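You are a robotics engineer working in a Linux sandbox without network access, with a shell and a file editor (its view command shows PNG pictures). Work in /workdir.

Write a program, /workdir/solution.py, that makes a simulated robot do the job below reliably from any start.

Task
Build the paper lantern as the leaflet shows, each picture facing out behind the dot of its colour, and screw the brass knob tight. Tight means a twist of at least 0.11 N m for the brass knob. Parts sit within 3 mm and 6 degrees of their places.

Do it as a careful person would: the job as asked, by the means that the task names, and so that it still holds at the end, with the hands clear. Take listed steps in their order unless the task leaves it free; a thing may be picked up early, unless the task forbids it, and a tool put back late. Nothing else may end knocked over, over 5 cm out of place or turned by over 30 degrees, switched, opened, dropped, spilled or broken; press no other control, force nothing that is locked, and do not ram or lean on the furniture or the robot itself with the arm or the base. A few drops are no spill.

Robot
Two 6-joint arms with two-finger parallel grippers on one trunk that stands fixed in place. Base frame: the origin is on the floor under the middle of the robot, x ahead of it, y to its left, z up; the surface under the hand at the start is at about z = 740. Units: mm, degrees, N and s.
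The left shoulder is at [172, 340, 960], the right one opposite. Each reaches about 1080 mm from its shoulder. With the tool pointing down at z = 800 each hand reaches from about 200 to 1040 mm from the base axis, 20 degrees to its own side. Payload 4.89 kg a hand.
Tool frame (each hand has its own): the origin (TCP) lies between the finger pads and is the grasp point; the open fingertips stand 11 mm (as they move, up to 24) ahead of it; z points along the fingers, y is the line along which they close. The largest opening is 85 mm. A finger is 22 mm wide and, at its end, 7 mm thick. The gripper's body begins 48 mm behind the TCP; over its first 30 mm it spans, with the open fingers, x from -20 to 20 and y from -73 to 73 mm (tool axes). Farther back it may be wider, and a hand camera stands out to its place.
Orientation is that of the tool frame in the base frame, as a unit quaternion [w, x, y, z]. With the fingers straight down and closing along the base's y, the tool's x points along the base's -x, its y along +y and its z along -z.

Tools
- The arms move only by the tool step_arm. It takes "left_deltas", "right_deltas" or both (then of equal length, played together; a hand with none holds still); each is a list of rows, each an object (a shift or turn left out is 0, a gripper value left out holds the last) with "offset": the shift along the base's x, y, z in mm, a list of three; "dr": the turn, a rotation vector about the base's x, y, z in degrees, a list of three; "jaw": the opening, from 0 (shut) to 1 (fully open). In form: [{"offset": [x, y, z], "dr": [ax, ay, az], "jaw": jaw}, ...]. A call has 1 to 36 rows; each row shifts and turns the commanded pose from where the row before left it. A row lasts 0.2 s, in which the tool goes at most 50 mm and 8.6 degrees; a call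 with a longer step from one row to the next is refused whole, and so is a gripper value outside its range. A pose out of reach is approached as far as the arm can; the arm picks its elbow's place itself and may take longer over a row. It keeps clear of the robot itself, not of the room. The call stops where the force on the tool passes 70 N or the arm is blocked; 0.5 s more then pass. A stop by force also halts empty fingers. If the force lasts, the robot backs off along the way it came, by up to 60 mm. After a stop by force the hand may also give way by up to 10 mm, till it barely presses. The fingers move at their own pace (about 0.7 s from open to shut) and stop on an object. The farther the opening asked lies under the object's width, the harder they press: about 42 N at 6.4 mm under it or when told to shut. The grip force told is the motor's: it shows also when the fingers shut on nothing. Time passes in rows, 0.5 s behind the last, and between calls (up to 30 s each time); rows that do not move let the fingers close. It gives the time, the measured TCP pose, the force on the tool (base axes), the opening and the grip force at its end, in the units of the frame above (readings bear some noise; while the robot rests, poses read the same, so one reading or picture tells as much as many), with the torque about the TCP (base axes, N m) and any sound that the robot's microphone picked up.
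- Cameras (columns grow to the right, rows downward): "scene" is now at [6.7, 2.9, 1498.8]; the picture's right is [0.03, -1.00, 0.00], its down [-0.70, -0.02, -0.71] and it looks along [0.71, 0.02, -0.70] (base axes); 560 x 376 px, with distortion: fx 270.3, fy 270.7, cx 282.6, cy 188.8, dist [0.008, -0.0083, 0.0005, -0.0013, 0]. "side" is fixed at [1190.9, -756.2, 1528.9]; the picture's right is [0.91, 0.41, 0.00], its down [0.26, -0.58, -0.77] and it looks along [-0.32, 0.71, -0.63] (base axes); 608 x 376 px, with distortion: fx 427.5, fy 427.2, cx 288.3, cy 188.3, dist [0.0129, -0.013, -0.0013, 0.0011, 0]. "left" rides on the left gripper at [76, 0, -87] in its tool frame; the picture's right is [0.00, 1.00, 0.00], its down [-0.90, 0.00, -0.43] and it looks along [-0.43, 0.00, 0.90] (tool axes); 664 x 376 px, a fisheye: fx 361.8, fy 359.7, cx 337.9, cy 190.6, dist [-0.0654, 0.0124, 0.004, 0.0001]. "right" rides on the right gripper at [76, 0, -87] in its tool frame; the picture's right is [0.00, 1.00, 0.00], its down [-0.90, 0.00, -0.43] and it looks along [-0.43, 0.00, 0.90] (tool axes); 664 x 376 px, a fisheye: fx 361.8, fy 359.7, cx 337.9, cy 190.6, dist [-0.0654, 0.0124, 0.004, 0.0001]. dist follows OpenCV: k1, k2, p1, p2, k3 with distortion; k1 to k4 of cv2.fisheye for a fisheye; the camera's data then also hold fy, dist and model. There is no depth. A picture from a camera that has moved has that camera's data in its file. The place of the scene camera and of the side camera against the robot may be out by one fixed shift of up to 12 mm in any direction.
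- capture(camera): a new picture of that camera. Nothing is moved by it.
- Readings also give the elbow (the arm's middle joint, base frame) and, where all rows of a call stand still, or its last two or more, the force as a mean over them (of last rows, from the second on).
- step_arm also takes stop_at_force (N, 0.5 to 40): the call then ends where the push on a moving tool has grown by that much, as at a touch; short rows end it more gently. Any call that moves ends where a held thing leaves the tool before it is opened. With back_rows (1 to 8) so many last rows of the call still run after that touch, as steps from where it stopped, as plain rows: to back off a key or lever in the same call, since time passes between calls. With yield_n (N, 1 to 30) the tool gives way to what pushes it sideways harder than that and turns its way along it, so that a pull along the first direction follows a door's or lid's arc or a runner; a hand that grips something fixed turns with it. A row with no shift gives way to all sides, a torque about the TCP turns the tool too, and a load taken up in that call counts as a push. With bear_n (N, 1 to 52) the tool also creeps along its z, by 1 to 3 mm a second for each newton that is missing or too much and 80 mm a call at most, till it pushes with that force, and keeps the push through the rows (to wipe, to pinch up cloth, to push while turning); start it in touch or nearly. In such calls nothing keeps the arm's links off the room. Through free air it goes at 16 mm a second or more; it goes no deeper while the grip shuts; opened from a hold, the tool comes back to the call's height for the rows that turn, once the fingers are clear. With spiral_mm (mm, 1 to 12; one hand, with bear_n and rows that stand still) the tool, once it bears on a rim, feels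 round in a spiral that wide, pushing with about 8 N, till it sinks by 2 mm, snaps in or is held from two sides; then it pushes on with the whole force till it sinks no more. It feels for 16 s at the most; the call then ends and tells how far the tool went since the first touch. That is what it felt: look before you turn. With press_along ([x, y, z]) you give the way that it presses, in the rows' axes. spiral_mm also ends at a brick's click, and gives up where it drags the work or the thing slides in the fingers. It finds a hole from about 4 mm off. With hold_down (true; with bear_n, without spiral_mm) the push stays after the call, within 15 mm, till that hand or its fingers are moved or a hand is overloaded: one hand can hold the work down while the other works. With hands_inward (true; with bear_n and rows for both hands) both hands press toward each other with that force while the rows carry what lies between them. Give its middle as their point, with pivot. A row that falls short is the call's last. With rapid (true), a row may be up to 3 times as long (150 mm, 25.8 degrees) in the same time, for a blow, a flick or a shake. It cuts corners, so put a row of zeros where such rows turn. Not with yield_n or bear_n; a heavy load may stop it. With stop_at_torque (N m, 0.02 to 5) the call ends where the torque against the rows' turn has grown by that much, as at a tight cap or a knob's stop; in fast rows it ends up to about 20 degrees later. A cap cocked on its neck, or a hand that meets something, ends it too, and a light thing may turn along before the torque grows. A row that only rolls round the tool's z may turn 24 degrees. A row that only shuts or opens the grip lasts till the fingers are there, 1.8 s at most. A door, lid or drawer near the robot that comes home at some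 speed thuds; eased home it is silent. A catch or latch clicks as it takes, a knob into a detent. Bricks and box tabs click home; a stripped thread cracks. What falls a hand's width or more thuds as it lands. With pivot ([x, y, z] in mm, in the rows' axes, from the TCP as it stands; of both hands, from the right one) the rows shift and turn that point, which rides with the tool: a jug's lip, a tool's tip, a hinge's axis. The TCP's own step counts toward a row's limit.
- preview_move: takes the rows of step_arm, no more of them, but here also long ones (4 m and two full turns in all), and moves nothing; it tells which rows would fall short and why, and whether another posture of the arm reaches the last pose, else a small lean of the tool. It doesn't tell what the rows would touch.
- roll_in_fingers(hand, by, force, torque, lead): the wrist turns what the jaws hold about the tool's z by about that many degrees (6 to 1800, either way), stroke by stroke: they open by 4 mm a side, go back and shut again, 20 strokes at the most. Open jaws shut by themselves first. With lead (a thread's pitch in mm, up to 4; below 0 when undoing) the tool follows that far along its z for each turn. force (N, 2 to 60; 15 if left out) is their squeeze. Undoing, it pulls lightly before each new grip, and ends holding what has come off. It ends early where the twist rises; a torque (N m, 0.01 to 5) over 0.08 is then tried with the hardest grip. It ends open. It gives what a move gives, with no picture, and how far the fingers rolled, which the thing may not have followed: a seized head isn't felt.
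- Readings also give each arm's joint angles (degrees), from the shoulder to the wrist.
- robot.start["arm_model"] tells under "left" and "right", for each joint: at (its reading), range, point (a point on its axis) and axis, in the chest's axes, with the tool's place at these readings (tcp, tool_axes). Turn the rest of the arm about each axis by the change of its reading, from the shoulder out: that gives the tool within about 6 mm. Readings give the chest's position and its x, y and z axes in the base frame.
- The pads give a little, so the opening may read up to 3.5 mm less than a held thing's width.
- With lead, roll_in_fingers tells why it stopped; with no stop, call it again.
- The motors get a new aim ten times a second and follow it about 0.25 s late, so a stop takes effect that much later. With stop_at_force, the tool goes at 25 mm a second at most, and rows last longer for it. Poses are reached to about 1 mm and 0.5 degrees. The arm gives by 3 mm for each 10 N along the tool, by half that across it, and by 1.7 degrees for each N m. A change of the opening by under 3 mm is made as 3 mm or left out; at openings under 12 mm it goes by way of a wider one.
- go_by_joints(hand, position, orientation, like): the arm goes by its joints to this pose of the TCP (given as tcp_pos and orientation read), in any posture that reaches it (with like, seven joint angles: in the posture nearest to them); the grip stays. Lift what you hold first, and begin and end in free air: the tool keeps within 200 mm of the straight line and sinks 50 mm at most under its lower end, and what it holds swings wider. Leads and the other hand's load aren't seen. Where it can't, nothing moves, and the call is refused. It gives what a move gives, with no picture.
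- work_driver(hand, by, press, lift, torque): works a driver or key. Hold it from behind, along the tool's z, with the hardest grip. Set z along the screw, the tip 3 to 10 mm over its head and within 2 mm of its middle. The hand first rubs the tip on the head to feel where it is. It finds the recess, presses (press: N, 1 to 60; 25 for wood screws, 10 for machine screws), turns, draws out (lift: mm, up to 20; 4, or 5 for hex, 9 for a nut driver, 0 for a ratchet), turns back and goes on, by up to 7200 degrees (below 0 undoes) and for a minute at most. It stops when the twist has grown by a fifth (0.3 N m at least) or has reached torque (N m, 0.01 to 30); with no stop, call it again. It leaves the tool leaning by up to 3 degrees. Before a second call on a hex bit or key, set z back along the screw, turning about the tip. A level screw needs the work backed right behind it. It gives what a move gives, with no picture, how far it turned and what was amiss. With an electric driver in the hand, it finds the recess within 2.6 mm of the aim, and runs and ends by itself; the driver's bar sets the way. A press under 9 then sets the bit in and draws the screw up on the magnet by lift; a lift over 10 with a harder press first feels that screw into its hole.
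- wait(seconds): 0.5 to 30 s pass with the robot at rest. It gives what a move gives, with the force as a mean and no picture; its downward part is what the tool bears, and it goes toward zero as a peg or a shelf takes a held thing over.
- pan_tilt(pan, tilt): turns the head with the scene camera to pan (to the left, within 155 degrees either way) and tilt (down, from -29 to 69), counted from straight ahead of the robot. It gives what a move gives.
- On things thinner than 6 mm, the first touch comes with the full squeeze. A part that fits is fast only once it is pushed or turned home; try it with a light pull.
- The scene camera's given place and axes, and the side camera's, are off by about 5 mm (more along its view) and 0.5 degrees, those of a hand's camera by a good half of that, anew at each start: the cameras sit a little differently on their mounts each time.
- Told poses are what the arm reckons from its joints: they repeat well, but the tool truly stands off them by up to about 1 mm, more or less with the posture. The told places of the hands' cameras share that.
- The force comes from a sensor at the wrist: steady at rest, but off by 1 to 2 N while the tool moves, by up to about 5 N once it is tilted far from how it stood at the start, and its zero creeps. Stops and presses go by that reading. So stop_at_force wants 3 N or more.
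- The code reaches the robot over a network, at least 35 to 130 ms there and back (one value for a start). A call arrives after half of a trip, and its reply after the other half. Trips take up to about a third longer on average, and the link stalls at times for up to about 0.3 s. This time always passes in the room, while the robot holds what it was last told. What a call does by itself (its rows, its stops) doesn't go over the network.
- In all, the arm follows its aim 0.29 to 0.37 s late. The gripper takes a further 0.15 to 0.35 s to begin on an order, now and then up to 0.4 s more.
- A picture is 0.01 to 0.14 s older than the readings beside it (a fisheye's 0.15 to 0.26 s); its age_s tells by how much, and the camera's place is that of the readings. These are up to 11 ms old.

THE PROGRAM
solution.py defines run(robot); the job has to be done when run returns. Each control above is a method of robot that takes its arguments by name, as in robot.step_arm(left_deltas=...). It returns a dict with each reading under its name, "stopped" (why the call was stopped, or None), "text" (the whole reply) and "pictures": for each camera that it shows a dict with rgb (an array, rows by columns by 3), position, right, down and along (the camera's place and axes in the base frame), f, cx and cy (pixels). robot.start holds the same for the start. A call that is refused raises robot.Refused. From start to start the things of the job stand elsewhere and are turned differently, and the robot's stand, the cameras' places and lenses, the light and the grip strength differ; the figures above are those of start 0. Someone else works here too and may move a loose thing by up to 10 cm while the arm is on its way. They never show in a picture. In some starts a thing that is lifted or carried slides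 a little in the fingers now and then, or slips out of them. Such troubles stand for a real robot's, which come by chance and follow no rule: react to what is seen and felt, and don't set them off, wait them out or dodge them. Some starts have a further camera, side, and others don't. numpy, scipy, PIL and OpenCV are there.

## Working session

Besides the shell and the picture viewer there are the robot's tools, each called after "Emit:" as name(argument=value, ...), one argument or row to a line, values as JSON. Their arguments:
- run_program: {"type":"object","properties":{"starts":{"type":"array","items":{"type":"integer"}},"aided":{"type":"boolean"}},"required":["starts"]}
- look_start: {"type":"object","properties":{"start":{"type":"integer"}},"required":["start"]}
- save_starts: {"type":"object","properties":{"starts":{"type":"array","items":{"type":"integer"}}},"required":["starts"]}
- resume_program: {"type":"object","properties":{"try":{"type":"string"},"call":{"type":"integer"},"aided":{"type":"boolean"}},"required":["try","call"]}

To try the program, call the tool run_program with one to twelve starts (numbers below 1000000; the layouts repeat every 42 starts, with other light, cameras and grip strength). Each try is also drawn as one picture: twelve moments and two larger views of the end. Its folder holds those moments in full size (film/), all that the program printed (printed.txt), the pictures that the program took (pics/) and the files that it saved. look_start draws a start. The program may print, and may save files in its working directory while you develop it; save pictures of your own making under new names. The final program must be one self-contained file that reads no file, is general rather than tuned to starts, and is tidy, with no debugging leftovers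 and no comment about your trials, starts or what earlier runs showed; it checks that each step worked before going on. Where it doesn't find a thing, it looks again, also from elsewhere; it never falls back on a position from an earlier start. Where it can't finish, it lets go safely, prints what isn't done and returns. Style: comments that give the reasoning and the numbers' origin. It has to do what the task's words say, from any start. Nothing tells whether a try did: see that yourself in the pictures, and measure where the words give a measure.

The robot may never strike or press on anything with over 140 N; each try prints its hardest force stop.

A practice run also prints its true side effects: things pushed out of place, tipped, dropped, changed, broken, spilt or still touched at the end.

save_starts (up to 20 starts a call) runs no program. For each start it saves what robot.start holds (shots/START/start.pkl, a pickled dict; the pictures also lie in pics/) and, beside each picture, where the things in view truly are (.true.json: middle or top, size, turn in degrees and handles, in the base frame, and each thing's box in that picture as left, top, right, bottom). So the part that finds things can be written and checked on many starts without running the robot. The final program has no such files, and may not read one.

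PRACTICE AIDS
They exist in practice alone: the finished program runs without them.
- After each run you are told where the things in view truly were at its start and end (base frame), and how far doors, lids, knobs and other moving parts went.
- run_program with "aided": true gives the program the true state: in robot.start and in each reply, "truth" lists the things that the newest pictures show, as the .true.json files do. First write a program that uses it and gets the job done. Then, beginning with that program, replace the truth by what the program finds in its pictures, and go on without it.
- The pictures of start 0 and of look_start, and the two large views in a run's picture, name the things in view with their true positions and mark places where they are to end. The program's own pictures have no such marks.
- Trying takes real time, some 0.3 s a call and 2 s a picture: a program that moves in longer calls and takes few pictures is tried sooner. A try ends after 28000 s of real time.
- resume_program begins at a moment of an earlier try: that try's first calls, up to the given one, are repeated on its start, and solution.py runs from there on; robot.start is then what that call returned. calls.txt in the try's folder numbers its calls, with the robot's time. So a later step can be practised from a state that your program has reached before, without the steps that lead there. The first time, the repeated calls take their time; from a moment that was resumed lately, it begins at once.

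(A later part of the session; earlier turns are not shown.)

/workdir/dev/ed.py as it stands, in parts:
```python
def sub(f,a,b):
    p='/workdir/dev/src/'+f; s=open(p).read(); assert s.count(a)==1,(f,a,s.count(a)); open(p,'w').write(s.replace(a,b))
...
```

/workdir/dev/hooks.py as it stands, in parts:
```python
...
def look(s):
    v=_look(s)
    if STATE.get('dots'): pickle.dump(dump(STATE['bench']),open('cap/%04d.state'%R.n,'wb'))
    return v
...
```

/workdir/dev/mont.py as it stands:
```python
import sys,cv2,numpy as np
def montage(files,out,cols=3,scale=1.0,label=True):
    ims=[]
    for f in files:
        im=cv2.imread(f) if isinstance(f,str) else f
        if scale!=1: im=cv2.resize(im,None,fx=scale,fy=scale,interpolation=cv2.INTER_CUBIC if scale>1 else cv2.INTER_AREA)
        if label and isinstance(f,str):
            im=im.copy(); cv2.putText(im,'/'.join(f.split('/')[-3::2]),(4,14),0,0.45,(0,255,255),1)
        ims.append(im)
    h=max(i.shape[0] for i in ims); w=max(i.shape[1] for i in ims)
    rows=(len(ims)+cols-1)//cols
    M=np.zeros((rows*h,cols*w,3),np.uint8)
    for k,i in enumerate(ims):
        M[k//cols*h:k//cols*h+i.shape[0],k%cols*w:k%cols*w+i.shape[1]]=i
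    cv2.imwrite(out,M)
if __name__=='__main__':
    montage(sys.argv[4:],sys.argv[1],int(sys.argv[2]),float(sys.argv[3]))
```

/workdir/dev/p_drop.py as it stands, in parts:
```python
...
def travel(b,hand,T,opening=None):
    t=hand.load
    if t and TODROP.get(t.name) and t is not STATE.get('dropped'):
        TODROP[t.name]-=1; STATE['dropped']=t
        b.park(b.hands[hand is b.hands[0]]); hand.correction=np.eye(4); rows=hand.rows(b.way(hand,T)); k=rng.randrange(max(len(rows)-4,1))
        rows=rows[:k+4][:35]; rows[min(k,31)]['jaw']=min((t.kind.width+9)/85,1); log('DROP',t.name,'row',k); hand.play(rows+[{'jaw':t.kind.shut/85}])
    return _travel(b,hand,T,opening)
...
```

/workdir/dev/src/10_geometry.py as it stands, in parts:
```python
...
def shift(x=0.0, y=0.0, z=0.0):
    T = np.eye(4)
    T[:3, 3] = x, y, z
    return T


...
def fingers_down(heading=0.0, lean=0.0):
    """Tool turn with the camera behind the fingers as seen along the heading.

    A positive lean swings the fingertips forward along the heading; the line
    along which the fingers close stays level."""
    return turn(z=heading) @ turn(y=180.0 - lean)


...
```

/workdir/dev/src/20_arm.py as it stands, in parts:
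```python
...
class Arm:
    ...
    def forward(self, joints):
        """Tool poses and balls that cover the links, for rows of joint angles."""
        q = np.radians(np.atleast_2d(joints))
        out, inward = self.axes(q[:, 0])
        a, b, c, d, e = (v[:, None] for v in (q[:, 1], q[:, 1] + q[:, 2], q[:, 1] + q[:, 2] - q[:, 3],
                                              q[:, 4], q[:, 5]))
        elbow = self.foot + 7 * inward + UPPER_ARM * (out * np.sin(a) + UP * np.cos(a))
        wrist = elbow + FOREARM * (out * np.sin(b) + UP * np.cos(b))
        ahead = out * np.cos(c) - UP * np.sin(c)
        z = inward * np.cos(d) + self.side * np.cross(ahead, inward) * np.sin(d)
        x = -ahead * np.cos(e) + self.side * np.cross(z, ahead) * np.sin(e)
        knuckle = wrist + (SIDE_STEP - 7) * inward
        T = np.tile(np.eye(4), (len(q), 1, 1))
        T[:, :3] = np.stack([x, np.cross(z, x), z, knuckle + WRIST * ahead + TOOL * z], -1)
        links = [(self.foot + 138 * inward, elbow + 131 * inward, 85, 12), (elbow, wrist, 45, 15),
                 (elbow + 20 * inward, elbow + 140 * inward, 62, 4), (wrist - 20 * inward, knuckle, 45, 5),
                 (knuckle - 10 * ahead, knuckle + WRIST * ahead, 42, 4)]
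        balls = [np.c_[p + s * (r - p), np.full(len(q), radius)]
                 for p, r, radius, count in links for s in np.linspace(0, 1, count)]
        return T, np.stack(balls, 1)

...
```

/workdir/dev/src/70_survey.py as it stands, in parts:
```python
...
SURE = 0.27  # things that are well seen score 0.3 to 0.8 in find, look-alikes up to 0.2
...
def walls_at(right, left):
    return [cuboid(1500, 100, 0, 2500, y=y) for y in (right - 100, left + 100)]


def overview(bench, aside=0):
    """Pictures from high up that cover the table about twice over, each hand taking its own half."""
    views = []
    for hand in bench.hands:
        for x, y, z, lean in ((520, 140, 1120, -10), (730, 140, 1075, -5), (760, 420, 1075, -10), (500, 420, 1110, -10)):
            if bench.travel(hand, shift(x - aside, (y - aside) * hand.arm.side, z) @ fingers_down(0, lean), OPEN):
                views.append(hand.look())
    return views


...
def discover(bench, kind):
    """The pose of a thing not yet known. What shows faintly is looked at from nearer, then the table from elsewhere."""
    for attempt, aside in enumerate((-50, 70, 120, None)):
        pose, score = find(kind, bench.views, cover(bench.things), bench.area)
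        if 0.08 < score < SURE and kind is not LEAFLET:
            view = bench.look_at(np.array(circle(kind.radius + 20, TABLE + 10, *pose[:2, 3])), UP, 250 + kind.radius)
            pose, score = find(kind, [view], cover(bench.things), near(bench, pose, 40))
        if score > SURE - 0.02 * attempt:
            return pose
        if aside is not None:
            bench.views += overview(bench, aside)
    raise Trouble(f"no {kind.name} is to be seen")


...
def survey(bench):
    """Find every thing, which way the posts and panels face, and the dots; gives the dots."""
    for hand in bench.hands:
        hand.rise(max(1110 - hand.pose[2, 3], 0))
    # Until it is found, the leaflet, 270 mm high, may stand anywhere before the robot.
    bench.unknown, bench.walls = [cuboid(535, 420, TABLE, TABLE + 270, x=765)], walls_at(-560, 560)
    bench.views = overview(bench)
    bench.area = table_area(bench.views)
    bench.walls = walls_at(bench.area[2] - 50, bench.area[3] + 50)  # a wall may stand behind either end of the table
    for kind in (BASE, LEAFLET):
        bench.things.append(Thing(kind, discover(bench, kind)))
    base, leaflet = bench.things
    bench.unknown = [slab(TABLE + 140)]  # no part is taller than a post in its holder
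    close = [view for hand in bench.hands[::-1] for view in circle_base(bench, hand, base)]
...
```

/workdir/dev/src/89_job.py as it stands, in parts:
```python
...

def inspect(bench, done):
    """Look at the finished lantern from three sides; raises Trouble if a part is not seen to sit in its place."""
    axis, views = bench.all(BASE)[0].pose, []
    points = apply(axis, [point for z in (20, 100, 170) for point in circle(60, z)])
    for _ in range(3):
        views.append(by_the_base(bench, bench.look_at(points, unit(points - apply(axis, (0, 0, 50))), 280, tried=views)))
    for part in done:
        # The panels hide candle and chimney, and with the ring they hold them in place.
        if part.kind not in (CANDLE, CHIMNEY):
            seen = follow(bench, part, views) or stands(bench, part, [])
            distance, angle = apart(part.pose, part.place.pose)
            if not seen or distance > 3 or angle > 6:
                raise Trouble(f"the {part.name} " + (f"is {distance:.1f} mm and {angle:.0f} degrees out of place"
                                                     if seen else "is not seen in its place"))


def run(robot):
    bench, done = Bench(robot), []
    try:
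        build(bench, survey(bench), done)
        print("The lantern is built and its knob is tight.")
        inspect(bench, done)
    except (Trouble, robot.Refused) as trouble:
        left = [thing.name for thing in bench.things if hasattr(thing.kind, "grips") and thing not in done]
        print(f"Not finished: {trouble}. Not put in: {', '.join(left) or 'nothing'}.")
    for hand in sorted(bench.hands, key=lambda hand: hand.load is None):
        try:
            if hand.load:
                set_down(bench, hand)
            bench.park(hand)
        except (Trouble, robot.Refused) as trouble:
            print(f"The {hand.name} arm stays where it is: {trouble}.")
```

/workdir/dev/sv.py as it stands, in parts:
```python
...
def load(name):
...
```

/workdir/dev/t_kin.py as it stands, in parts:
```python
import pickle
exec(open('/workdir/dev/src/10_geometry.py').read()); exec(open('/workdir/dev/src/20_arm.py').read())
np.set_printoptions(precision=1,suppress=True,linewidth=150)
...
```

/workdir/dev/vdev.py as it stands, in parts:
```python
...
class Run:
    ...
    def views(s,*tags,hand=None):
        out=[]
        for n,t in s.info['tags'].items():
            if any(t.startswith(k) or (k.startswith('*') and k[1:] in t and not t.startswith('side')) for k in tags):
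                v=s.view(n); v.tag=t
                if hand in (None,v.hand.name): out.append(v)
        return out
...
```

```bash
cd /workdir/dev; grep -m2 leant ../runs/024_start491/log.txt | cut -c1-330; grep -m1 leant ../runs/027_start1022/log.txt | cut -c100-400; cat > /tmp/a.py <<'E'
from vdev import *
r=Run('027_start1022')
for n in (170,177,189):
    d=pickle.load(open('%s/cap/%04d.pkl'%(r.dir,n),'rb'))['reading']
    q=np.delete(d['left_joint angles'],2); a=Arm('left'); T,b=a.forward(q); b=b[0]
    k=np.argsort(b[:,2]-b[:,3])[:4]; print(n,q,d['left_tcp_pos'],T[0][:3,3],T[0][:3,2]); print(k,b[k],b[k,2]-b[k,3])
E
./py /tmp/a.py; ls ../runs/027_start1022/film
```

```text
#95 t=230  left_deltas=13 rows stop_at_force=6.0 -> [1001.9, 12.1, 802.4] F[-0.8, -0.7, -0.5] T[0.04, -0.06, 0.12] gap 79.2/0.1  the left upper arm leant on something, up to 8 N:
#97 t=231  left_deltas=3 rows -> [1004.0, 9.9, 801.2] F[-2.0, -0.9, -0.2] T[0.07, -0.18, 0.2] gap 79.2/0.0  the left upper arm leant on something, up to 7 N:
7, 0.14, -0.43] gap 54.4/19.7  the left forearm leant on something, up to 69 N: hardest press of base, trunk or arm so far:69 N
170 [ 20.9  54.6 101.2 224.6  72.2  -7.2] [694.1, -45.0, 858.9] [694.03 -44.74 858.55] [ 0.72 -0.6  -0.34]
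[36 26 32 31] [[482.57 115.2  839.32  42.  ]
 [531.26 232.55 848.64  45.  ]
 [525.28 216.9  848.64  45.  ]
 [538.39 251.24 848.64  45.  ]] [797.32 803.64 803.64 803.64]
177 [ 20.8  59.1  99.3 228.   72.2  -7.2] [695.8, -44.8, 827.5] [696.43 -44.24 827.19] [ 0.73 -0.6  -0.33]
[36 26 32 31] [[484.97 115.23 804.41  42.  ]
 [533.32 232.71 813.78  45.  ]
 [527.38 217.05 813.78  45.  ]
 [540.43 251.41 813.78  45.  ]] [762.41 768.78 768.78 768.78]
189 [ 20.9  55.  100.7 225.6  72.6  -6.8] [697.0, -44.5, 861.4] [697.01 -44.15 861.05] [ 0.73 -0.6  -0.33]
[36 26 32 31] [[484.92 114.3  837.11  42.  ]
 [533.44 231.72 846.5   45.  ]
 [527.46 216.07 846.5   45.  ]
 [540.57 250.4  846.5   45.  ]] [795.11 801.5  801.5  801.5 ]
00_0s.png
01_25s.png
02_43s.png
03_67s.png
04_100s.png
05_119s.png
06_165s.png
07_200s.png
08_253s.png
09_316s.png
10_372s.png
11_445s.png
```

```bash
cd /workdir/dev; cat > /tmp/e.py <<'E'
from ed import *
sub('20_arm.py','''        links = [(self.foot + 138 * inward, elbow + 131 * inward, 85, 12), (elbow, wrist, 45, 15),''',
'''        links = [(self.foot + 138 * inward, elbow + 131 * inward, 85, 12), (elbow, elbow + 1.08 * (wrist - elbow), 45, 16),''')
sub('70_survey.py','''        for x, y, z, lean in ((520, 140, 1120, -10), (730, 140, 1075, -5), (760, 420, 1075, -10), (500, 420, 1110, -10)):
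            if bench.travel(hand, shift(x - aside, (y - aside) * hand.arm.side, z) @ fingers_down(0, lean), OPEN):
                views.append(hand.look())''',
'''        # The forearm stands 175 mm farther out than the hand, and a wall may be as near as 590 mm.
        for x, y, z, lean in ((520, 140, 1120, -10), (730, 140, 1075, -5), (760, 380, 1075, -10), (500, 380, 1110, -10)):
            if bench.travel(hand, shift(x - aside, (y - abs(aside)) * hand.arm.side, z) @ fingers_down(0, lean), OPEN):
                views.append(hand.look())''')
sub('70_survey.py','walls_at(-560, 560)','walls_at(-590, 590)')
sub('70_survey.py','''        if 0.08 < score < SURE and kind is not LEAFLET:
''','''        if kind is LEAFLET:
            score *= 1.5  # it is seen from behind and partly, and nothing else is like it
        elif 0.08 < score < SURE:
''')
sub('89_job.py','''        print("The lantern is built and its knob is tight.")
        inspect(bench, done)
''','''        inspect(bench, done)
        print("The lantern is built and its knob is tight.")
''')
sub('89_job.py','''        left = [thing.name for thing in bench.things if hasattr(thing.kind, "grips") and thing not in done]
        print(f"Not finished: {trouble}. Not put in: {', '.join(left) or 'nothing'}.")''',
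'''        left = [thing.name for thing in bench.things if hasattr(thing.kind, "grips") and thing not in done]
        print(f"Not finished: {trouble}. Not put in: {(', '.join(left) or 'none') if done else 'all'} of the parts.")''')
E
./py /tmp/e.py; echo '{"checkpoints":true}' > cfg.json; cat /workdir/solution.py; df -h /workdir | tail -1; du -sh /workdir/runs
```

```text
exec(open('/workdir/dev/main.py').read())
/dev/vda        252G  5.1G   77G   7% /
3.5G	/workdir/runs
```

Emit:
run_program(
  starts=[1064,1065,1066,1067,1068,1069,1070,1071],
  aided=true,
)

```text
start 1064: the program ran to its end; ended at 894 s after 389 calls; force stops 0; side effects: none; picture: runs/028_start1064/film.png
truly, at the start (base frame, mm): battery candle middle [846.0, 46.0, 765.0], turned -66.0 degrees; frosted glass chimney middle [568.0, -54.0, 773.0], turned 43.0 degrees; grooved post middle [753.0, 314.0, 812.0], turned 82.0 degrees; grooved post middle [704.0, 320.0, 812.0], turned -8.0 degrees; grooved post middle [654.0, 327.0, 812.0], turned -98.0 degrees; grooved post middle [605.0, 334.0, 812.0], turned -8.0 degrees; yellow ginkgo panel middle [768.0, -384.0, 800.0], turned 53.0 degrees; red maple panel middle [480.0, -427.0, 800.0], turned 65.0 degrees; green bamboo panel middle [704.0, -470.0, 800.0], turned 53.0 degrees; purple violet panel middle [526.0, -330.0, 800.0], turned 65.0 degrees; top frame middle [771.0, -216.0, 745.0], turned 116.0 degrees; lantern lid middle [626.0, 100.0, 757.0], turned 64.0 degrees; brass knob middle [582.0, 219.0, 751.0], turned 135.0 degrees; post holder middle [679.0, 324.0, 749.0], turned 82.0 degrees; panel holder middle [503.0, -379.0, 754.0], turned 65.0 degrees; iron lantern base middle [700.0, -50.0, 753.0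], turned 90.0 degrees
truly, at the end (base frame, mm): battery candle middle [699.0, -50.0, 784.0], turned -66.0 degrees; frosted glass chimney middle [701.0, -50.0, 791.0], turned 42.0 degrees; grooved post middle [748.0, -98.0, 812.0], turned 89.0 degrees; grooved post middle [652.0, -98.0, 812.0], turned 0.0 degrees; grooved post middle [748.0, -2.0, 812.0], turned 180.0 degrees; grooved post middle [652.0, -2.0, 812.0], turned -90.0 degrees; yellow ginkgo panel middle [748.0, -51.0, 812.0], turned 89.0 degrees; red maple panel middle [700.0, -2.0, 812.0], turned 180.0 degrees; green bamboo panel middle [652.0, -50.0, 812.0], turned -91.0 degrees; purple violet panel middle [699.0, -98.0, 812.0], turned -1.0 degrees; top frame middle [700.0, -50.0, 874.0], turned 89.0 degrees; lantern lid middle [700.0, -50.0, 890.0], turned 88.0 degrees; brass knob middle [700.0, -50.0, 914.0], turned 128.0 degrees; panel holder middle [503.0, -378.0, 754.0], turned 65.0 degrees
The lantern is built and its knob is tight.
calls 389 clock 894 real 1039 cpu 48

start 1065: the program ran to its end; ended at 869 s after 400 calls; force stops 0; side effects: none; picture: runs/028_start1065/film.png
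truly, at the start (base frame, mm): battery candle middle [861.0, 205.0, 765.0], turned 100.0 degrees; frosted glass chimney middle [776.0, 178.0, 773.0], turned 173.0 degrees; grooved post middle [787.0, 411.0, 812.0], turned 95.0 degrees; grooved post middle [737.0, 407.0, 812.0], turned 5.0 degrees; grooved post middle [687.0, 403.0, 812.0], turned -85.0 degrees; grooved post middle [637.0, 399.0, 812.0], turned 5.0 degrees; yellow ginkgo panel middle [739.0, -344.0, 800.0], turned 90.0 degrees; red maple panel middle [646.0, -464.0, 800.0], turned 88.0 degrees; green bamboo panel middle [739.0, -452.0, 800.0], turned 90.0 degrees; purple violet panel middle [648.0, -356.0, 800.0], turned 88.0 degrees; top frame middle [916.0, -228.0, 745.0], turned -45.0 degrees; lantern lid middle [653.0, 142.0, 757.0], turned -163.0 degrees; brass knob middle [747.0, 108.0, 751.0], turned -146.0 degrees; leaflet middle [475.0, -172.0, 873.0], turned 96.0 degrees; panel holder middle [647.0, -410.0, 754.0], turned 88.0 degrees; panel holder middle [739.0, -398.0, 754.0], turned 90.0 degrees
truly, at the end (base frame, mm): battery candle middle [799.0, -50.0, 784.0], turned 80.0 degrees; frosted glass chimney middle [800.0, -51.0, 791.0], turned 154.0 degrees; grooved post middle [848.0, -98.0, 812.0], turned 90.0 degrees; grooved post middle [752.0, -98.0, 812.0], turned 0.0 degrees; grooved post middle [848.0, -2.0, 812.0], turned 180.0 degrees; grooved post middle [752.0, -2.0, 812.0], turned -90.0 degrees; yellow ginkgo panel middle [848.0, -51.0, 812.0], turned 90.0 degrees; red maple panel middle [800.0, -2.0, 812.0], turned 179.0 degrees; green bamboo panel middle [752.0, -50.0, 812.0], turned -91.0 degrees; purple violet panel middle [799.0, -98.0, 812.0], turned 0.0 degrees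; top frame middle [800.0, -50.0, 873.0], turned -91.0 degrees; lantern lid middle [800.0, -50.0, 889.0], turned 178.0 degrees; brass knob middle [800.0, -50.0, 914.0], turned 129.0 degrees; leaflet middle [475.0, -172.0, 873.0], turned 96.0 degrees
Trying again: the chimney is not where it was.
The lantern is built and its knob is tight.
calls 400 clock 869 real 980 cpu 52

start 1066: the program ran to its end; ended at 877 s after 400 calls; force stops 0; side effects: none; picture: runs/028_start1066/film.png
truly, at the start (base frame, mm): battery candle middle [433.0, 117.0, 765.0], turned -162.0 degrees; frosted glass chimney middle [961.0, 159.0, 773.0], turned -149.0 degrees; grooved post middle [793.0, 316.0, 812.0], turned 83.0 degrees; grooved post middle [743.0, 322.0, 812.0], turned -7.0 degrees; grooved post middle [693.0, 329.0, 812.0], turned -97.0 degrees; grooved post middle [644.0, 335.0, 812.0], turned -7.0 degrees; yellow ginkgo panel middle [685.0, -405.0, 800.0], turned 87.0 degrees; red maple panel middle [558.0, -445.0, 800.0], turned 87.0 degrees; green bamboo panel middle [679.0, -513.0, 800.0], turned 87.0 degrees; purple violet panel middle [563.0, -337.0, 800.0], turned 87.0 degrees; top frame middle [833.0, -364.0, 745.0], turned -141.0 degrees; lantern lid middle [794.0, 142.0, 757.0], turned 53.0 degrees; brass knob middle [618.0, -89.0, 751.0], turned 22.0 degrees; panel holder middle [682.0, -459.0, 754.0], turned 87.0 degrees; panel holder middle [561.0, -391.0, 754.0], turned 87.0 degrees; post holder middle [718.0, 325.0, 749.0], turned 83.0 degrees
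truly, at the end (base frame, mm): battery candle middle [750.0, -100.0, 783.0], turned -142.0 degrees; frosted glass chimney middle [750.0, -100.0, 791.0], turned -150.0 degrees; grooved post middle [798.0, -148.0, 812.0], turned 90.0 degrees; grooved post middle [702.0, -148.0, 812.0], turned 0.0 degrees; grooved post middle [798.0, -53.0, 812.0], turned 180.0 degrees; grooved post middle [702.0, -52.0, 812.0], turned -91.0 degrees; yellow ginkgo panel middle [798.0, -101.0, 812.0], turned 90.0 degrees; red maple panel middle [751.0, -52.0, 812.0], turned 180.0 degrees; green bamboo panel middle [702.0, -100.0, 812.0], turned -91.0 degrees; purple violet panel middle [749.0, -148.0, 812.0], turned -1.0 degrees; top frame middle [750.0, -100.0, 874.0], turned -91.0 degrees; lantern lid middle [750.0, -100.0, 890.0], turned 88.0 degrees; brass knob middle [750.0, -100.0, 914.0], turned -52.0 degrees; leaflet middle [397.0, -187.0, 873.0], turned 96.0 degrees; panel holder middle [561.0, -391.0, 754.0], turned 88.0 degrees
The lantern is built and its knob is tight.
calls 400 clock 877 real 997 cpu 49

start 1067: the program ran to its end; ended at 867 s after 387 calls; force stops 0; side effects: none; picture: runs/028_start1067/film.png
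truly, at the start (base frame, mm): battery candle middle [666.0, -51.0, 765.0], turned -31.0 degrees; frosted glass chimney middle [869.0, 239.0, 773.0], turned 16.0 degrees; grooved post middle [939.0, 348.0, 812.0], turned 82.0 degrees; grooved post middle [889.0, 355.0, 812.0], turned -8.0 degrees; grooved post middle [839.0, 361.0, 812.0], turned -98.0 degrees; grooved post middle [790.0, 368.0, 812.0], turned -8.0 degrees; yellow ginkgo panel middle [742.0, -379.0, 800.0], turned 86.0 degrees; red maple panel middle [661.0, -343.0, 800.0], turned 96.0 degrees; green bamboo panel middle [735.0, -487.0, 800.0], turned 86.0 degrees; purple violet panel middle [650.0, -235.0, 800.0], turned 96.0 degrees; top frame middle [902.0, -239.0, 745.0], turned -23.0 degrees; lantern lid middle [584.0, 157.0, 757.0], turned 134.0 degrees; brass knob middle [736.0, 82.0, 751.0], turned 158.0 degrees; leaflet middle [438.0, -149.0, 873.0], turned 92.0 degrees; panel holder middle [656.0, -289.0, 754.0], turned 96.0 degrees; post holder middle [864.0, 358.0, 749.0], turned 82.0 degrees
truly, at the end (base frame, mm): battery candle middle [800.0, -50.0, 783.0], turned -30.0 degrees; frosted glass chimney middle [801.0, -51.0, 791.0], turned -5.0 degrees; grooved post middle [848.0, -98.0, 812.0], turned 90.0 degrees; grooved post middle [752.0, -98.0, 812.0], turned 0.0 degrees; grooved post middle [848.0, -2.0, 812.0], turned 180.0 degrees; grooved post middle [752.0, -2.0, 812.0], turned -90.0 degrees; yellow ginkgo panel middle [848.0, -51.0, 812.0], turned 90.0 degrees; red maple panel middle [800.0, -2.0, 812.0], turned 180.0 degrees; green bamboo panel middle [752.0, -50.0, 812.0], turned -90.0 degrees; purple violet panel middle [799.0, -98.0, 812.0], turned 0.0 degrees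; top frame middle [800.0, -50.0, 874.0], turned -1.0 degrees; lantern lid middle [800.0, -50.0, 889.0], turned 88.0 degrees; brass knob middle [800.0, -50.0, 914.0], turned 167.0 degrees; leaflet middle [438.0, -149.0, 873.0], turned 92.0 degrees
The lantern is built and its knob is tight.
calls 387 clock 867 real 1058 cpu 47

start 1068: the program ran to its end; ended at 472 s after 226 calls; force stops 0; side effects: none; picture: runs/028_start1068/film.png
truly, at the start (base frame, mm): battery candle middle [680.0, -82.0, 765.0], turned -160.0 degrees; frosted glass chimney middle [853.0, 271.0, 773.0], turned 59.0 degrees; grooved post middle [850.0, 377.0, 812.0], turned 55.0 degrees; grooved post middle [809.0, 406.0, 812.0], turned -35.0 degrees; grooved post middle [768.0, 435.0, 812.0], turned -125.0 degrees; grooved post middle [728.0, 464.0, 812.0], turned -35.0 degrees; yellow ginkgo panel middle [795.0, -316.0, 800.0], turned 90.0 degrees; red maple panel middle [660.0, -375.0, 800.0], turned 63.0 degrees; green bamboo panel middle [795.0, -424.0, 800.0], turned 90.0 degrees; purple violet panel middle [710.0, -279.0, 800.0], turned 63.0 degrees; top frame middle [1028.0, -196.0, 745.0], turned 134.0 degrees; lantern lid middle [697.0, 180.0, 757.0], turned 95.0 degrees; brass knob middle [789.0, 117.0, 751.0], turned -140.0 degrees; panel holder middle [685.0, -327.0, 754.0], turned 63.0 degrees; panel holder middle [795.0, -370.0, 754.0], turned 90.0 degrees; post holder middle [789.0, 421.0, 749.0], turned 55.0 degrees
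truly, at the end (base frame, mm): battery candle middle [849.0, 0.0, 784.0], turned -140.0 degrees; frosted glass chimney middle [850.0, 0.0, 791.0], turned 25.0 degrees; grooved post middle [898.0, -48.0, 812.0], turned 90.0 degrees; grooved post middle [793.0, 79.0, 802.0], turned 1.0 degrees; grooved post middle [802.0, 43.0, 813.0], turned -90.0 degrees; grooved post middle [898.0, 48.0, 812.0], turned -180.0 degrees; yellow ginkgo panel middle [795.0, -316.0, 800.0], turned 90.0 degrees; red maple panel middle [660.0, -375.0, 800.0], turned 63.0 degrees; green bamboo panel middle [795.0, -424.0, 800.0], turned 90.0 degrees; purple violet panel middle [710.0, -279.0, 800.0], turned 63.0 degrees; top frame middle [1028.0, -196.0, 745.0], turned 134.0 degrees; lantern lid middle [697.0, 180.0, 757.0], turned 95.0 degrees; brass knob middle [651.0, 350.0, 751.0], turned 145.0 degrees
Trying again: the post has left the fingers.
Not finished: the post is nowhere to be seen. Not put in: post, red panel, purple panel, green panel, yellow panel, frame, lid, knob of the parts.
calls 226 clock 472 real 411 cpu 64

start 1069: the program ran to its end; ended at 945 s after 419 calls; force stops 0; side effects: none; picture: runs/028_start1069/film.png
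truly, at the start (base frame, mm): battery candle middle [1044.0, 155.0, 765.0], turned 101.0 degrees; frosted glass chimney middle [834.0, 338.0, 773.0], turned -159.0 degrees; grooved post middle [743.0, 358.0, 812.0], turned 119.0 degrees; grooved post middle [700.0, 334.0, 812.0], turned 29.0 degrees; grooved post middle [656.0, 309.0, 812.0], turned -61.0 degrees; grooved post middle [612.0, 285.0, 812.0], turned 29.0 degrees; yellow ginkgo panel middle [743.0, -388.0, 800.0], turned 91.0 degrees; red maple panel middle [675.0, -294.0, 800.0], turned 91.0 degrees; green bamboo panel middle [744.0, -496.0, 800.0], turned 91.0 degrees; purple violet panel middle [673.0, -186.0, 800.0], turned 91.0 degrees; top frame middle [921.0, -306.0, 745.0], turned 63.0 degrees; lantern lid middle [650.0, 491.0, 757.0], turned -106.0 degrees; brass knob middle [644.0, 81.0, 751.0], turned -36.0 degrees; leaflet middle [461.0, -2.0, 873.0], turned 94.0 degrees; post holder middle [678.0, 322.0, 749.0], turned 119.0 degrees; panel holder middle [674.0, -240.0, 754.0], turned 91.0 degrees
truly, at the end (base frame, mm): battery candle middle [800.0, -50.0, 783.0], turned 62.0 degrees; frosted glass chimney middle [800.0, -51.0, 791.0], turned 141.0 degrees; grooved post middle [752.0, -98.0, 812.0], turned 0.0 degrees; grooved post middle [752.0, -2.0, 812.0], turned -90.0 degrees; grooved post middle [848.0, -2.0, 812.0], turned 180.0 degrees; grooved post middle [848.0, -98.0, 812.0], turned 90.0 degrees; yellow ginkgo panel middle [848.0, -51.0, 812.0], turned 90.0 degrees; red maple panel middle [800.0, -2.0, 812.0], turned 179.0 degrees; green bamboo panel middle [752.0, -50.0, 812.0], turned -91.0 degrees; purple violet panel middle [799.0, -98.0, 812.0], turned 0.0 degrees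; top frame middle [800.0, -50.0, 874.0], turned 89.0 degrees; lantern lid middle [800.0, -50.0, 889.0], turned 178.0 degrees; brass knob middle [800.0, -50.0, 914.0], turned -113.0 degrees
Trying again: the lid is not where it was.
The lantern is built and its knob is tight.
calls 419 clock 945 real 1020 cpu 50

start 1070: the program ran to its end; ended at 876 s after 394 calls; force stops 0; side effects: none; picture: runs/028_start1070/film.png
truly, at the start (base frame, mm): battery candle middle [630.0, -49.0, 765.0], turned -100.0 degrees; frosted glass chimney middle [638.0, 85.0, 773.0], turned 91.0 degrees; grooved post middle [718.0, 386.0, 812.0], turned 108.0 degrees; grooved post middle [670.0, 371.0, 812.0], turned 18.0 degrees; grooved post middle [622.0, 356.0, 812.0], turned -72.0 degrees; grooved post middle [575.0, 341.0, 812.0], turned 18.0 degrees; yellow ginkgo panel middle [703.0, -363.0, 800.0], turned 92.0 degrees; red maple panel middle [604.0, -421.0, 800.0], turned 103.0 degrees; green bamboo panel middle [706.0, -471.0, 800.0], turned 92.0 degrees; purple violet panel middle [580.0, -316.0, 800.0], turned 103.0 degrees; top frame middle [904.0, -325.0, 745.0], turned 125.0 degrees; lantern lid middle [657.0, 218.0, 757.0], turned -104.0 degrees; brass knob middle [767.0, 53.0, 751.0], turned -103.0 degrees; panel holder middle [592.0, -369.0, 754.0], turned 103.0 degrees; leaflet middle [407.0, -150.0, 873.0], turned 91.0 degrees; panel holder middle [704.0, -417.0, 754.0], turned 92.0 degrees
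truly, at the end (base frame, mm): battery candle middle [749.0, -50.0, 784.0], turned -100.0 degrees; frosted glass chimney middle [751.0, -51.0, 791.0], turned 91.0 degrees; grooved post middle [798.0, -98.0, 812.0], turned 89.0 degrees; grooved post middle [702.0, -98.0, 812.0], turned 0.0 degrees; grooved post middle [798.0, -2.0, 812.0], turned 180.0 degrees; grooved post middle [702.0, -2.0, 812.0], turned -90.0 degrees; yellow ginkgo panel middle [798.0, -51.0, 812.0], turned 89.0 degrees; red maple panel middle [751.0, -2.0, 812.0], turned 179.0 degrees; green bamboo panel middle [702.0, -50.0, 812.0], turned -90.0 degrees; purple violet panel middle [750.0, -98.0, 812.0], turned -1.0 degrees; top frame middle [750.0, -50.0, 874.0], turned 89.0 degrees; lantern lid middle [750.0, -50.0, 889.0], turned -92.0 degrees; brass knob middle [750.0, -50.0, 914.0], turned -113.0 degrees; leaflet middle [407.0, -150.0, 873.0], turned 91.0 degrees
The lantern is built and its knob is tight.
calls 394 clock 876 real 983 cpu 50

start 1071: the program ran to its end; ended at 889 s after 435 calls; force stops 0; side effects: none; picture: runs/028_start1071/film.png
truly, at the start (base frame, mm): battery candle middle [879.0, 155.0, 765.0], turned 164.0 degrees; frosted glass chimney middle [619.0, 11.0, 773.0], turned -52.0 degrees; grooved post middle [915.0, 307.0, 812.0], turned 108.0 degrees; grooved post middle [867.0, 291.0, 812.0], turned 18.0 degrees; grooved post middle [820.0, 276.0, 812.0], turned -72.0 degrees; grooved post middle [772.0, 261.0, 812.0], turned 18.0 degrees; yellow ginkgo panel middle [788.0, -466.0, 800.0], turned 87.0 degrees; red maple panel middle [670.0, -434.0, 800.0], turned 89.0 degrees; green bamboo panel middle [781.0, -574.0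, 800.0], turned 87.0 degrees; purple violet panel middle [672.0, -326.0, 800.0], turned 89.0 degrees; top frame middle [924.0, -301.0, 745.0], turned -161.0 degrees; lantern lid middle [767.0, 146.0, 757.0], turned 129.0 degrees; brass knob middle [697.0, 44.0, 751.0], turned 136.0 degrees; panel holder middle [671.0, -380.0, 754.0], turned 89.0 degrees; leaflet middle [447.0, -108.0, 873.0], turned 86.0 degrees; panel holder middle [785.0, -520.0, 754.0], turned 87.0 degrees
truly, at the end (base frame, mm): battery candle middle [800.0, -100.0, 783.0], turned 166.0 degrees; frosted glass chimney middle [799.0, -100.0, 791.0], turned -72.0 degrees; grooved post middle [752.0, -148.0, 812.0], turned 0.0 degrees; grooved post middle [752.0, -52.0, 812.0], turned -90.0 degrees; grooved post middle [848.0, -53.0, 812.0], turned 180.0 degrees; grooved post middle [848.0, -148.0, 812.0], turned 90.0 degrees; yellow ginkgo panel middle [848.0, -101.0, 812.0], turned 90.0 degrees; red maple panel middle [801.0, -52.0, 812.0], turned 180.0 degrees; green bamboo panel middle [752.0, -100.0, 812.0], turned -91.0 degrees; purple violet panel middle [799.0, -148.0, 812.0], turned -1.0 degrees; top frame middle [800.0, -100.0, 874.0], turned 179.0 degrees; lantern lid middle [800.0, -100.0, 889.0], turned 88.0 degrees; brass knob middle [800.0, -100.0, 914.0], turned -113.0 degrees
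Trying again: the candle is not where it was.
The lantern is built and its knob is tight.
calls 435 clock 889 real 1024 cpu 53
```

```bash
cd /workdir/runs; grep -v 'tip err' 028_start1068/log.txt | cut -c1-210 | grep -A75 'choose post' | tail -n +1 | awk '/choose post/{c++} c>=4' | head -48; cd ../dev; cat v.py zm.py
```

```text
== choose post [809. 407. 747.]  left lean 10 cost 0.8 SEAT 0.1s
#172 t=358  left_deltas=14 rows -> [807.2, 409.3, 918.4] F[-0.4, -0.2, -0.7] T[0.03, -0.09, 0.02] gap 31.3/0.0  
#173 capture left
   follow post True moved (0.2 0.1 -0.0|0.0 -0.1 0.1) off (0.3 0.9 -0.0|-0.1 -0.1 -90.1) sup 0.89 0.89 T[grooved d[ 0.1  1.  -0. ] yaw -35.0/-35 tilt 0/0.1]
   confirm post (0.2 0.1 -0.0|0.0 -0.1 0.1) sup  T[grooved d[ 0.1  1.  -0. ] yaw -35.0/-35 tilt 0/0.1]
#174 t=359  left_deltas=3 rows -> [807.2, 408.3, 916.8] F[-0.8, 0.3, -0.6] T[-0.06, -0.13, 0.02] gap 31.3/0.0  
#175 t=362  left_deltas=12 rows stop_at_force=6.0 -> [807.2, 408.4, 864.9] F[-0.6, 0.2, -0.2] T[-0.04, -0.09, 0.02] gap 31.3/0.1  
#176 capture left
   follow post True moved (-0.1 0.0 0.0|0.0 0.0 0.2) off (0.4 0.9 -0.0|-0.1 -0.1 -89.9) sup 0.92 0.92 T[grooved d[ 0.2  1.1 -0. ] yaw -35.0/-35 tilt 0/0.1]
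   confirm post (-0.0 0.1 0.0|0.0 0.0 0.2) sup  T[grooved d[ 0.2  1.1 -0. ] yaw -35.0/-35 tilt 0/0.1]
#177 t=364  left_deltas=3 rows -> [807.0, 408.3, 863.0] F[-0.6, 0.3, -0.4] T[-0.04, -0.11, 0.01] gap 31.3/0.1  
#178 t=365  left_deltas=1 rows -> [807.1, 408.3, 863.0] F[-0.1, 0.3, 0.3] T[-0.07, -0.11, -0.01] gap 18.0/24.8  
#179 t=369  left_deltas=13 rows stop_at_force=20 -> [807.1, 408.2, 919.0] F[-0.6, 0.4, -1.6] T[-0.07, -0.1, -0.03] gap 18.0/25.2  
#180 t=372  left_deltas=25 rows -> [785.9, 44.2, 1049.4] F[0.0, 1.6, -1.1] T[-0.23, -0.03, -0.05] gap 10.4/0.0 stopped in row 16 (left hand): the held thing left the tool heard:thud
#181 t=374  left_deltas=1 rows -> [785.8, 43.7, 1049.3] F[-0.5, 1.2, -1.0] T[-0.16, -0.09, -0.02] gap 31.3/0.2  
#182 t=376  left_deltas=4 rows -> [785.6, 43.8, 1069.4] F[-0.2, 0.8, -1.2] T[-0.11, -0.07, -0.02] gap 31.3/0.1  
== SEARCH post [786.7  45.1 740. ]
#183 t=379  left_deltas=8 rows -> [756.1, 177.1, 932.9] F[0.1, 0.1, -0.4] T[-0.03, 0.0, 0.0] gap 85.3/0.0  
#184 capture left
   find post [843.   13.2 747. ] 121 score 0.15 0.6s
#185 t=382  left_deltas=7 rows -> [803.3, 159.0, 944.6] F[0.8, 0.4, 0.0] T[-0.05, 0.1, 0.0] gap 85.3/0.0  
#186 capture left
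   find post [834.8  -3.4 793. ] -69 score 0.12 1.6s
#187 t=387  left_deltas=9 rows -> [847.7, 166.1, 932.3] F[-0.1, 0.3, -0.8] T[-0.06, -0.04, -0.01] gap 85.3/0.2  
#188 capture left
   find post [807.4   3.1 792.8] -82 score 0.08 2.1s
#189 t=392  left_deltas=6 rows -> [762.8, 177.2, 920.7] F[-1.0, -0.8, 0.4] T[0.11, -0.15, 0.06] gap 85.3/0.1  
#190 capture left
   find post [810.2 -13.5 748.1] 77 score 0.09 2.6s
#191 t=399  left_deltas=16 rows -> [519.7, 140.4, 1119.6] F[0.4, 0.1, 0.5] T[0.0, 0.03, 0.0] gap 85.3/0.2  
#192 capture left
#193 t=401  left_deltas=8 rows -> [730.3, 140.0, 1075.0] F[0.4, 0.3, 0.6] T[-0.05, 0.03, 0.0] gap 85.3/0.1  
#194 capture left
#195 t=404  left_deltas=9 rows -> [759.7, 380.7, 1075.7] F[0.2, 0.0, 0.4] T[0.01, 0.02, 0.0] gap 85.3/0.0  
#196 capture left
#197 t=406  left_deltas=9 rows -> [500.2, 379.9, 1110.1] F[0.4, -0.4, 0.6] T[0.06, 0.01, -0.01] gap 85.3/0.0  
#198 capture left
#199 t=409  left_deltas=7 rows -> [330.5, 429.3, 1129.9] F[0.6, 0.5, 0.0] T[-0.05, 0.09, 0.01] gap 85.3/0.0  
#200 t=412  right_deltas=14 rows -> [520.0, -140.5, 1120.3] F[0.0, -0.1, 0.2] T[-0.02, -0.01, 0.03] gap 85.3/0.1  
#201 capture right
#202 t=415  right_deltas=8 rows -> [730.2, -140.0, 1074.7] F[0.0, -0.1, 0.3] T[-0.01, 0.0, 0.01] gap 85.3/0.0  
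#203 capture right
#204 t=417  right_deltas=9 rows -> [759.8, -380.1, 1075.4] F[0.1, 0.0, 0.8] T[-0.02, 0.0, 0.03] gap 85.3/0.1  
#205 capture right
#206 t=420  right_deltas=9 rows -> [499.9, -380.5, 1109.7] F[0.4, -0.2, 0.9] T[0.02, 0.05, 0.01] gap 85.3/0.2  
#207 capture right
   find post [ 940.9 -197.   748.4] -165 score 0.10 9.3s
#208 t=432  right_deltas=7 rows -> [330.0, -429.9, 1130.2] F[0.2, -0.2, 0.0] T[0.04, 0.03, 0.01] gap 85.3/0.1  
exec(open('/workdir/dev/vdev.py').read())
r=Run(sys.argv[1]); z=float(sys.argv[2])
ims=[]
for n in sys.argv[3:]:
    v=r.view(int(n)); im=cv2.resize(v.rgb[...,::-1].astype(np.uint8),None,fx=z,fy=z,interpolation=cv2.INTER_CUBIC); cv2.putText(im,n,(3,14),0,.5,(0,255,255)); ims.append(im)
tile(ims)
"""zm.py RUN:N:name ... zoomed view of a thing with its outline"""
exec(open('/workdir/dev/vdev.py').read())
ims=[]
for a in sys.argv[2:]:
    name,n,what=a.split(':'); r=Run(name); b,h,v=moment(r,int(n))
    ts=[t for t in b.things if t.name.endswith(what) and v.inside(v.pixels(t.pose[:3,3]),-50)]
    if h.load: h.load.pose=h.pose@inv(h.grip)
    ims.append(draw(v,[(t.kind.shape,t.pose) for t in ts],float(sys.argv[1]),25,b.blocks(*ts)))
tile(ims)
```

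```bash
cd /workdir/dev; ./py v.py 028_start1068 1.3 184 188
```

```text
(no output)
```

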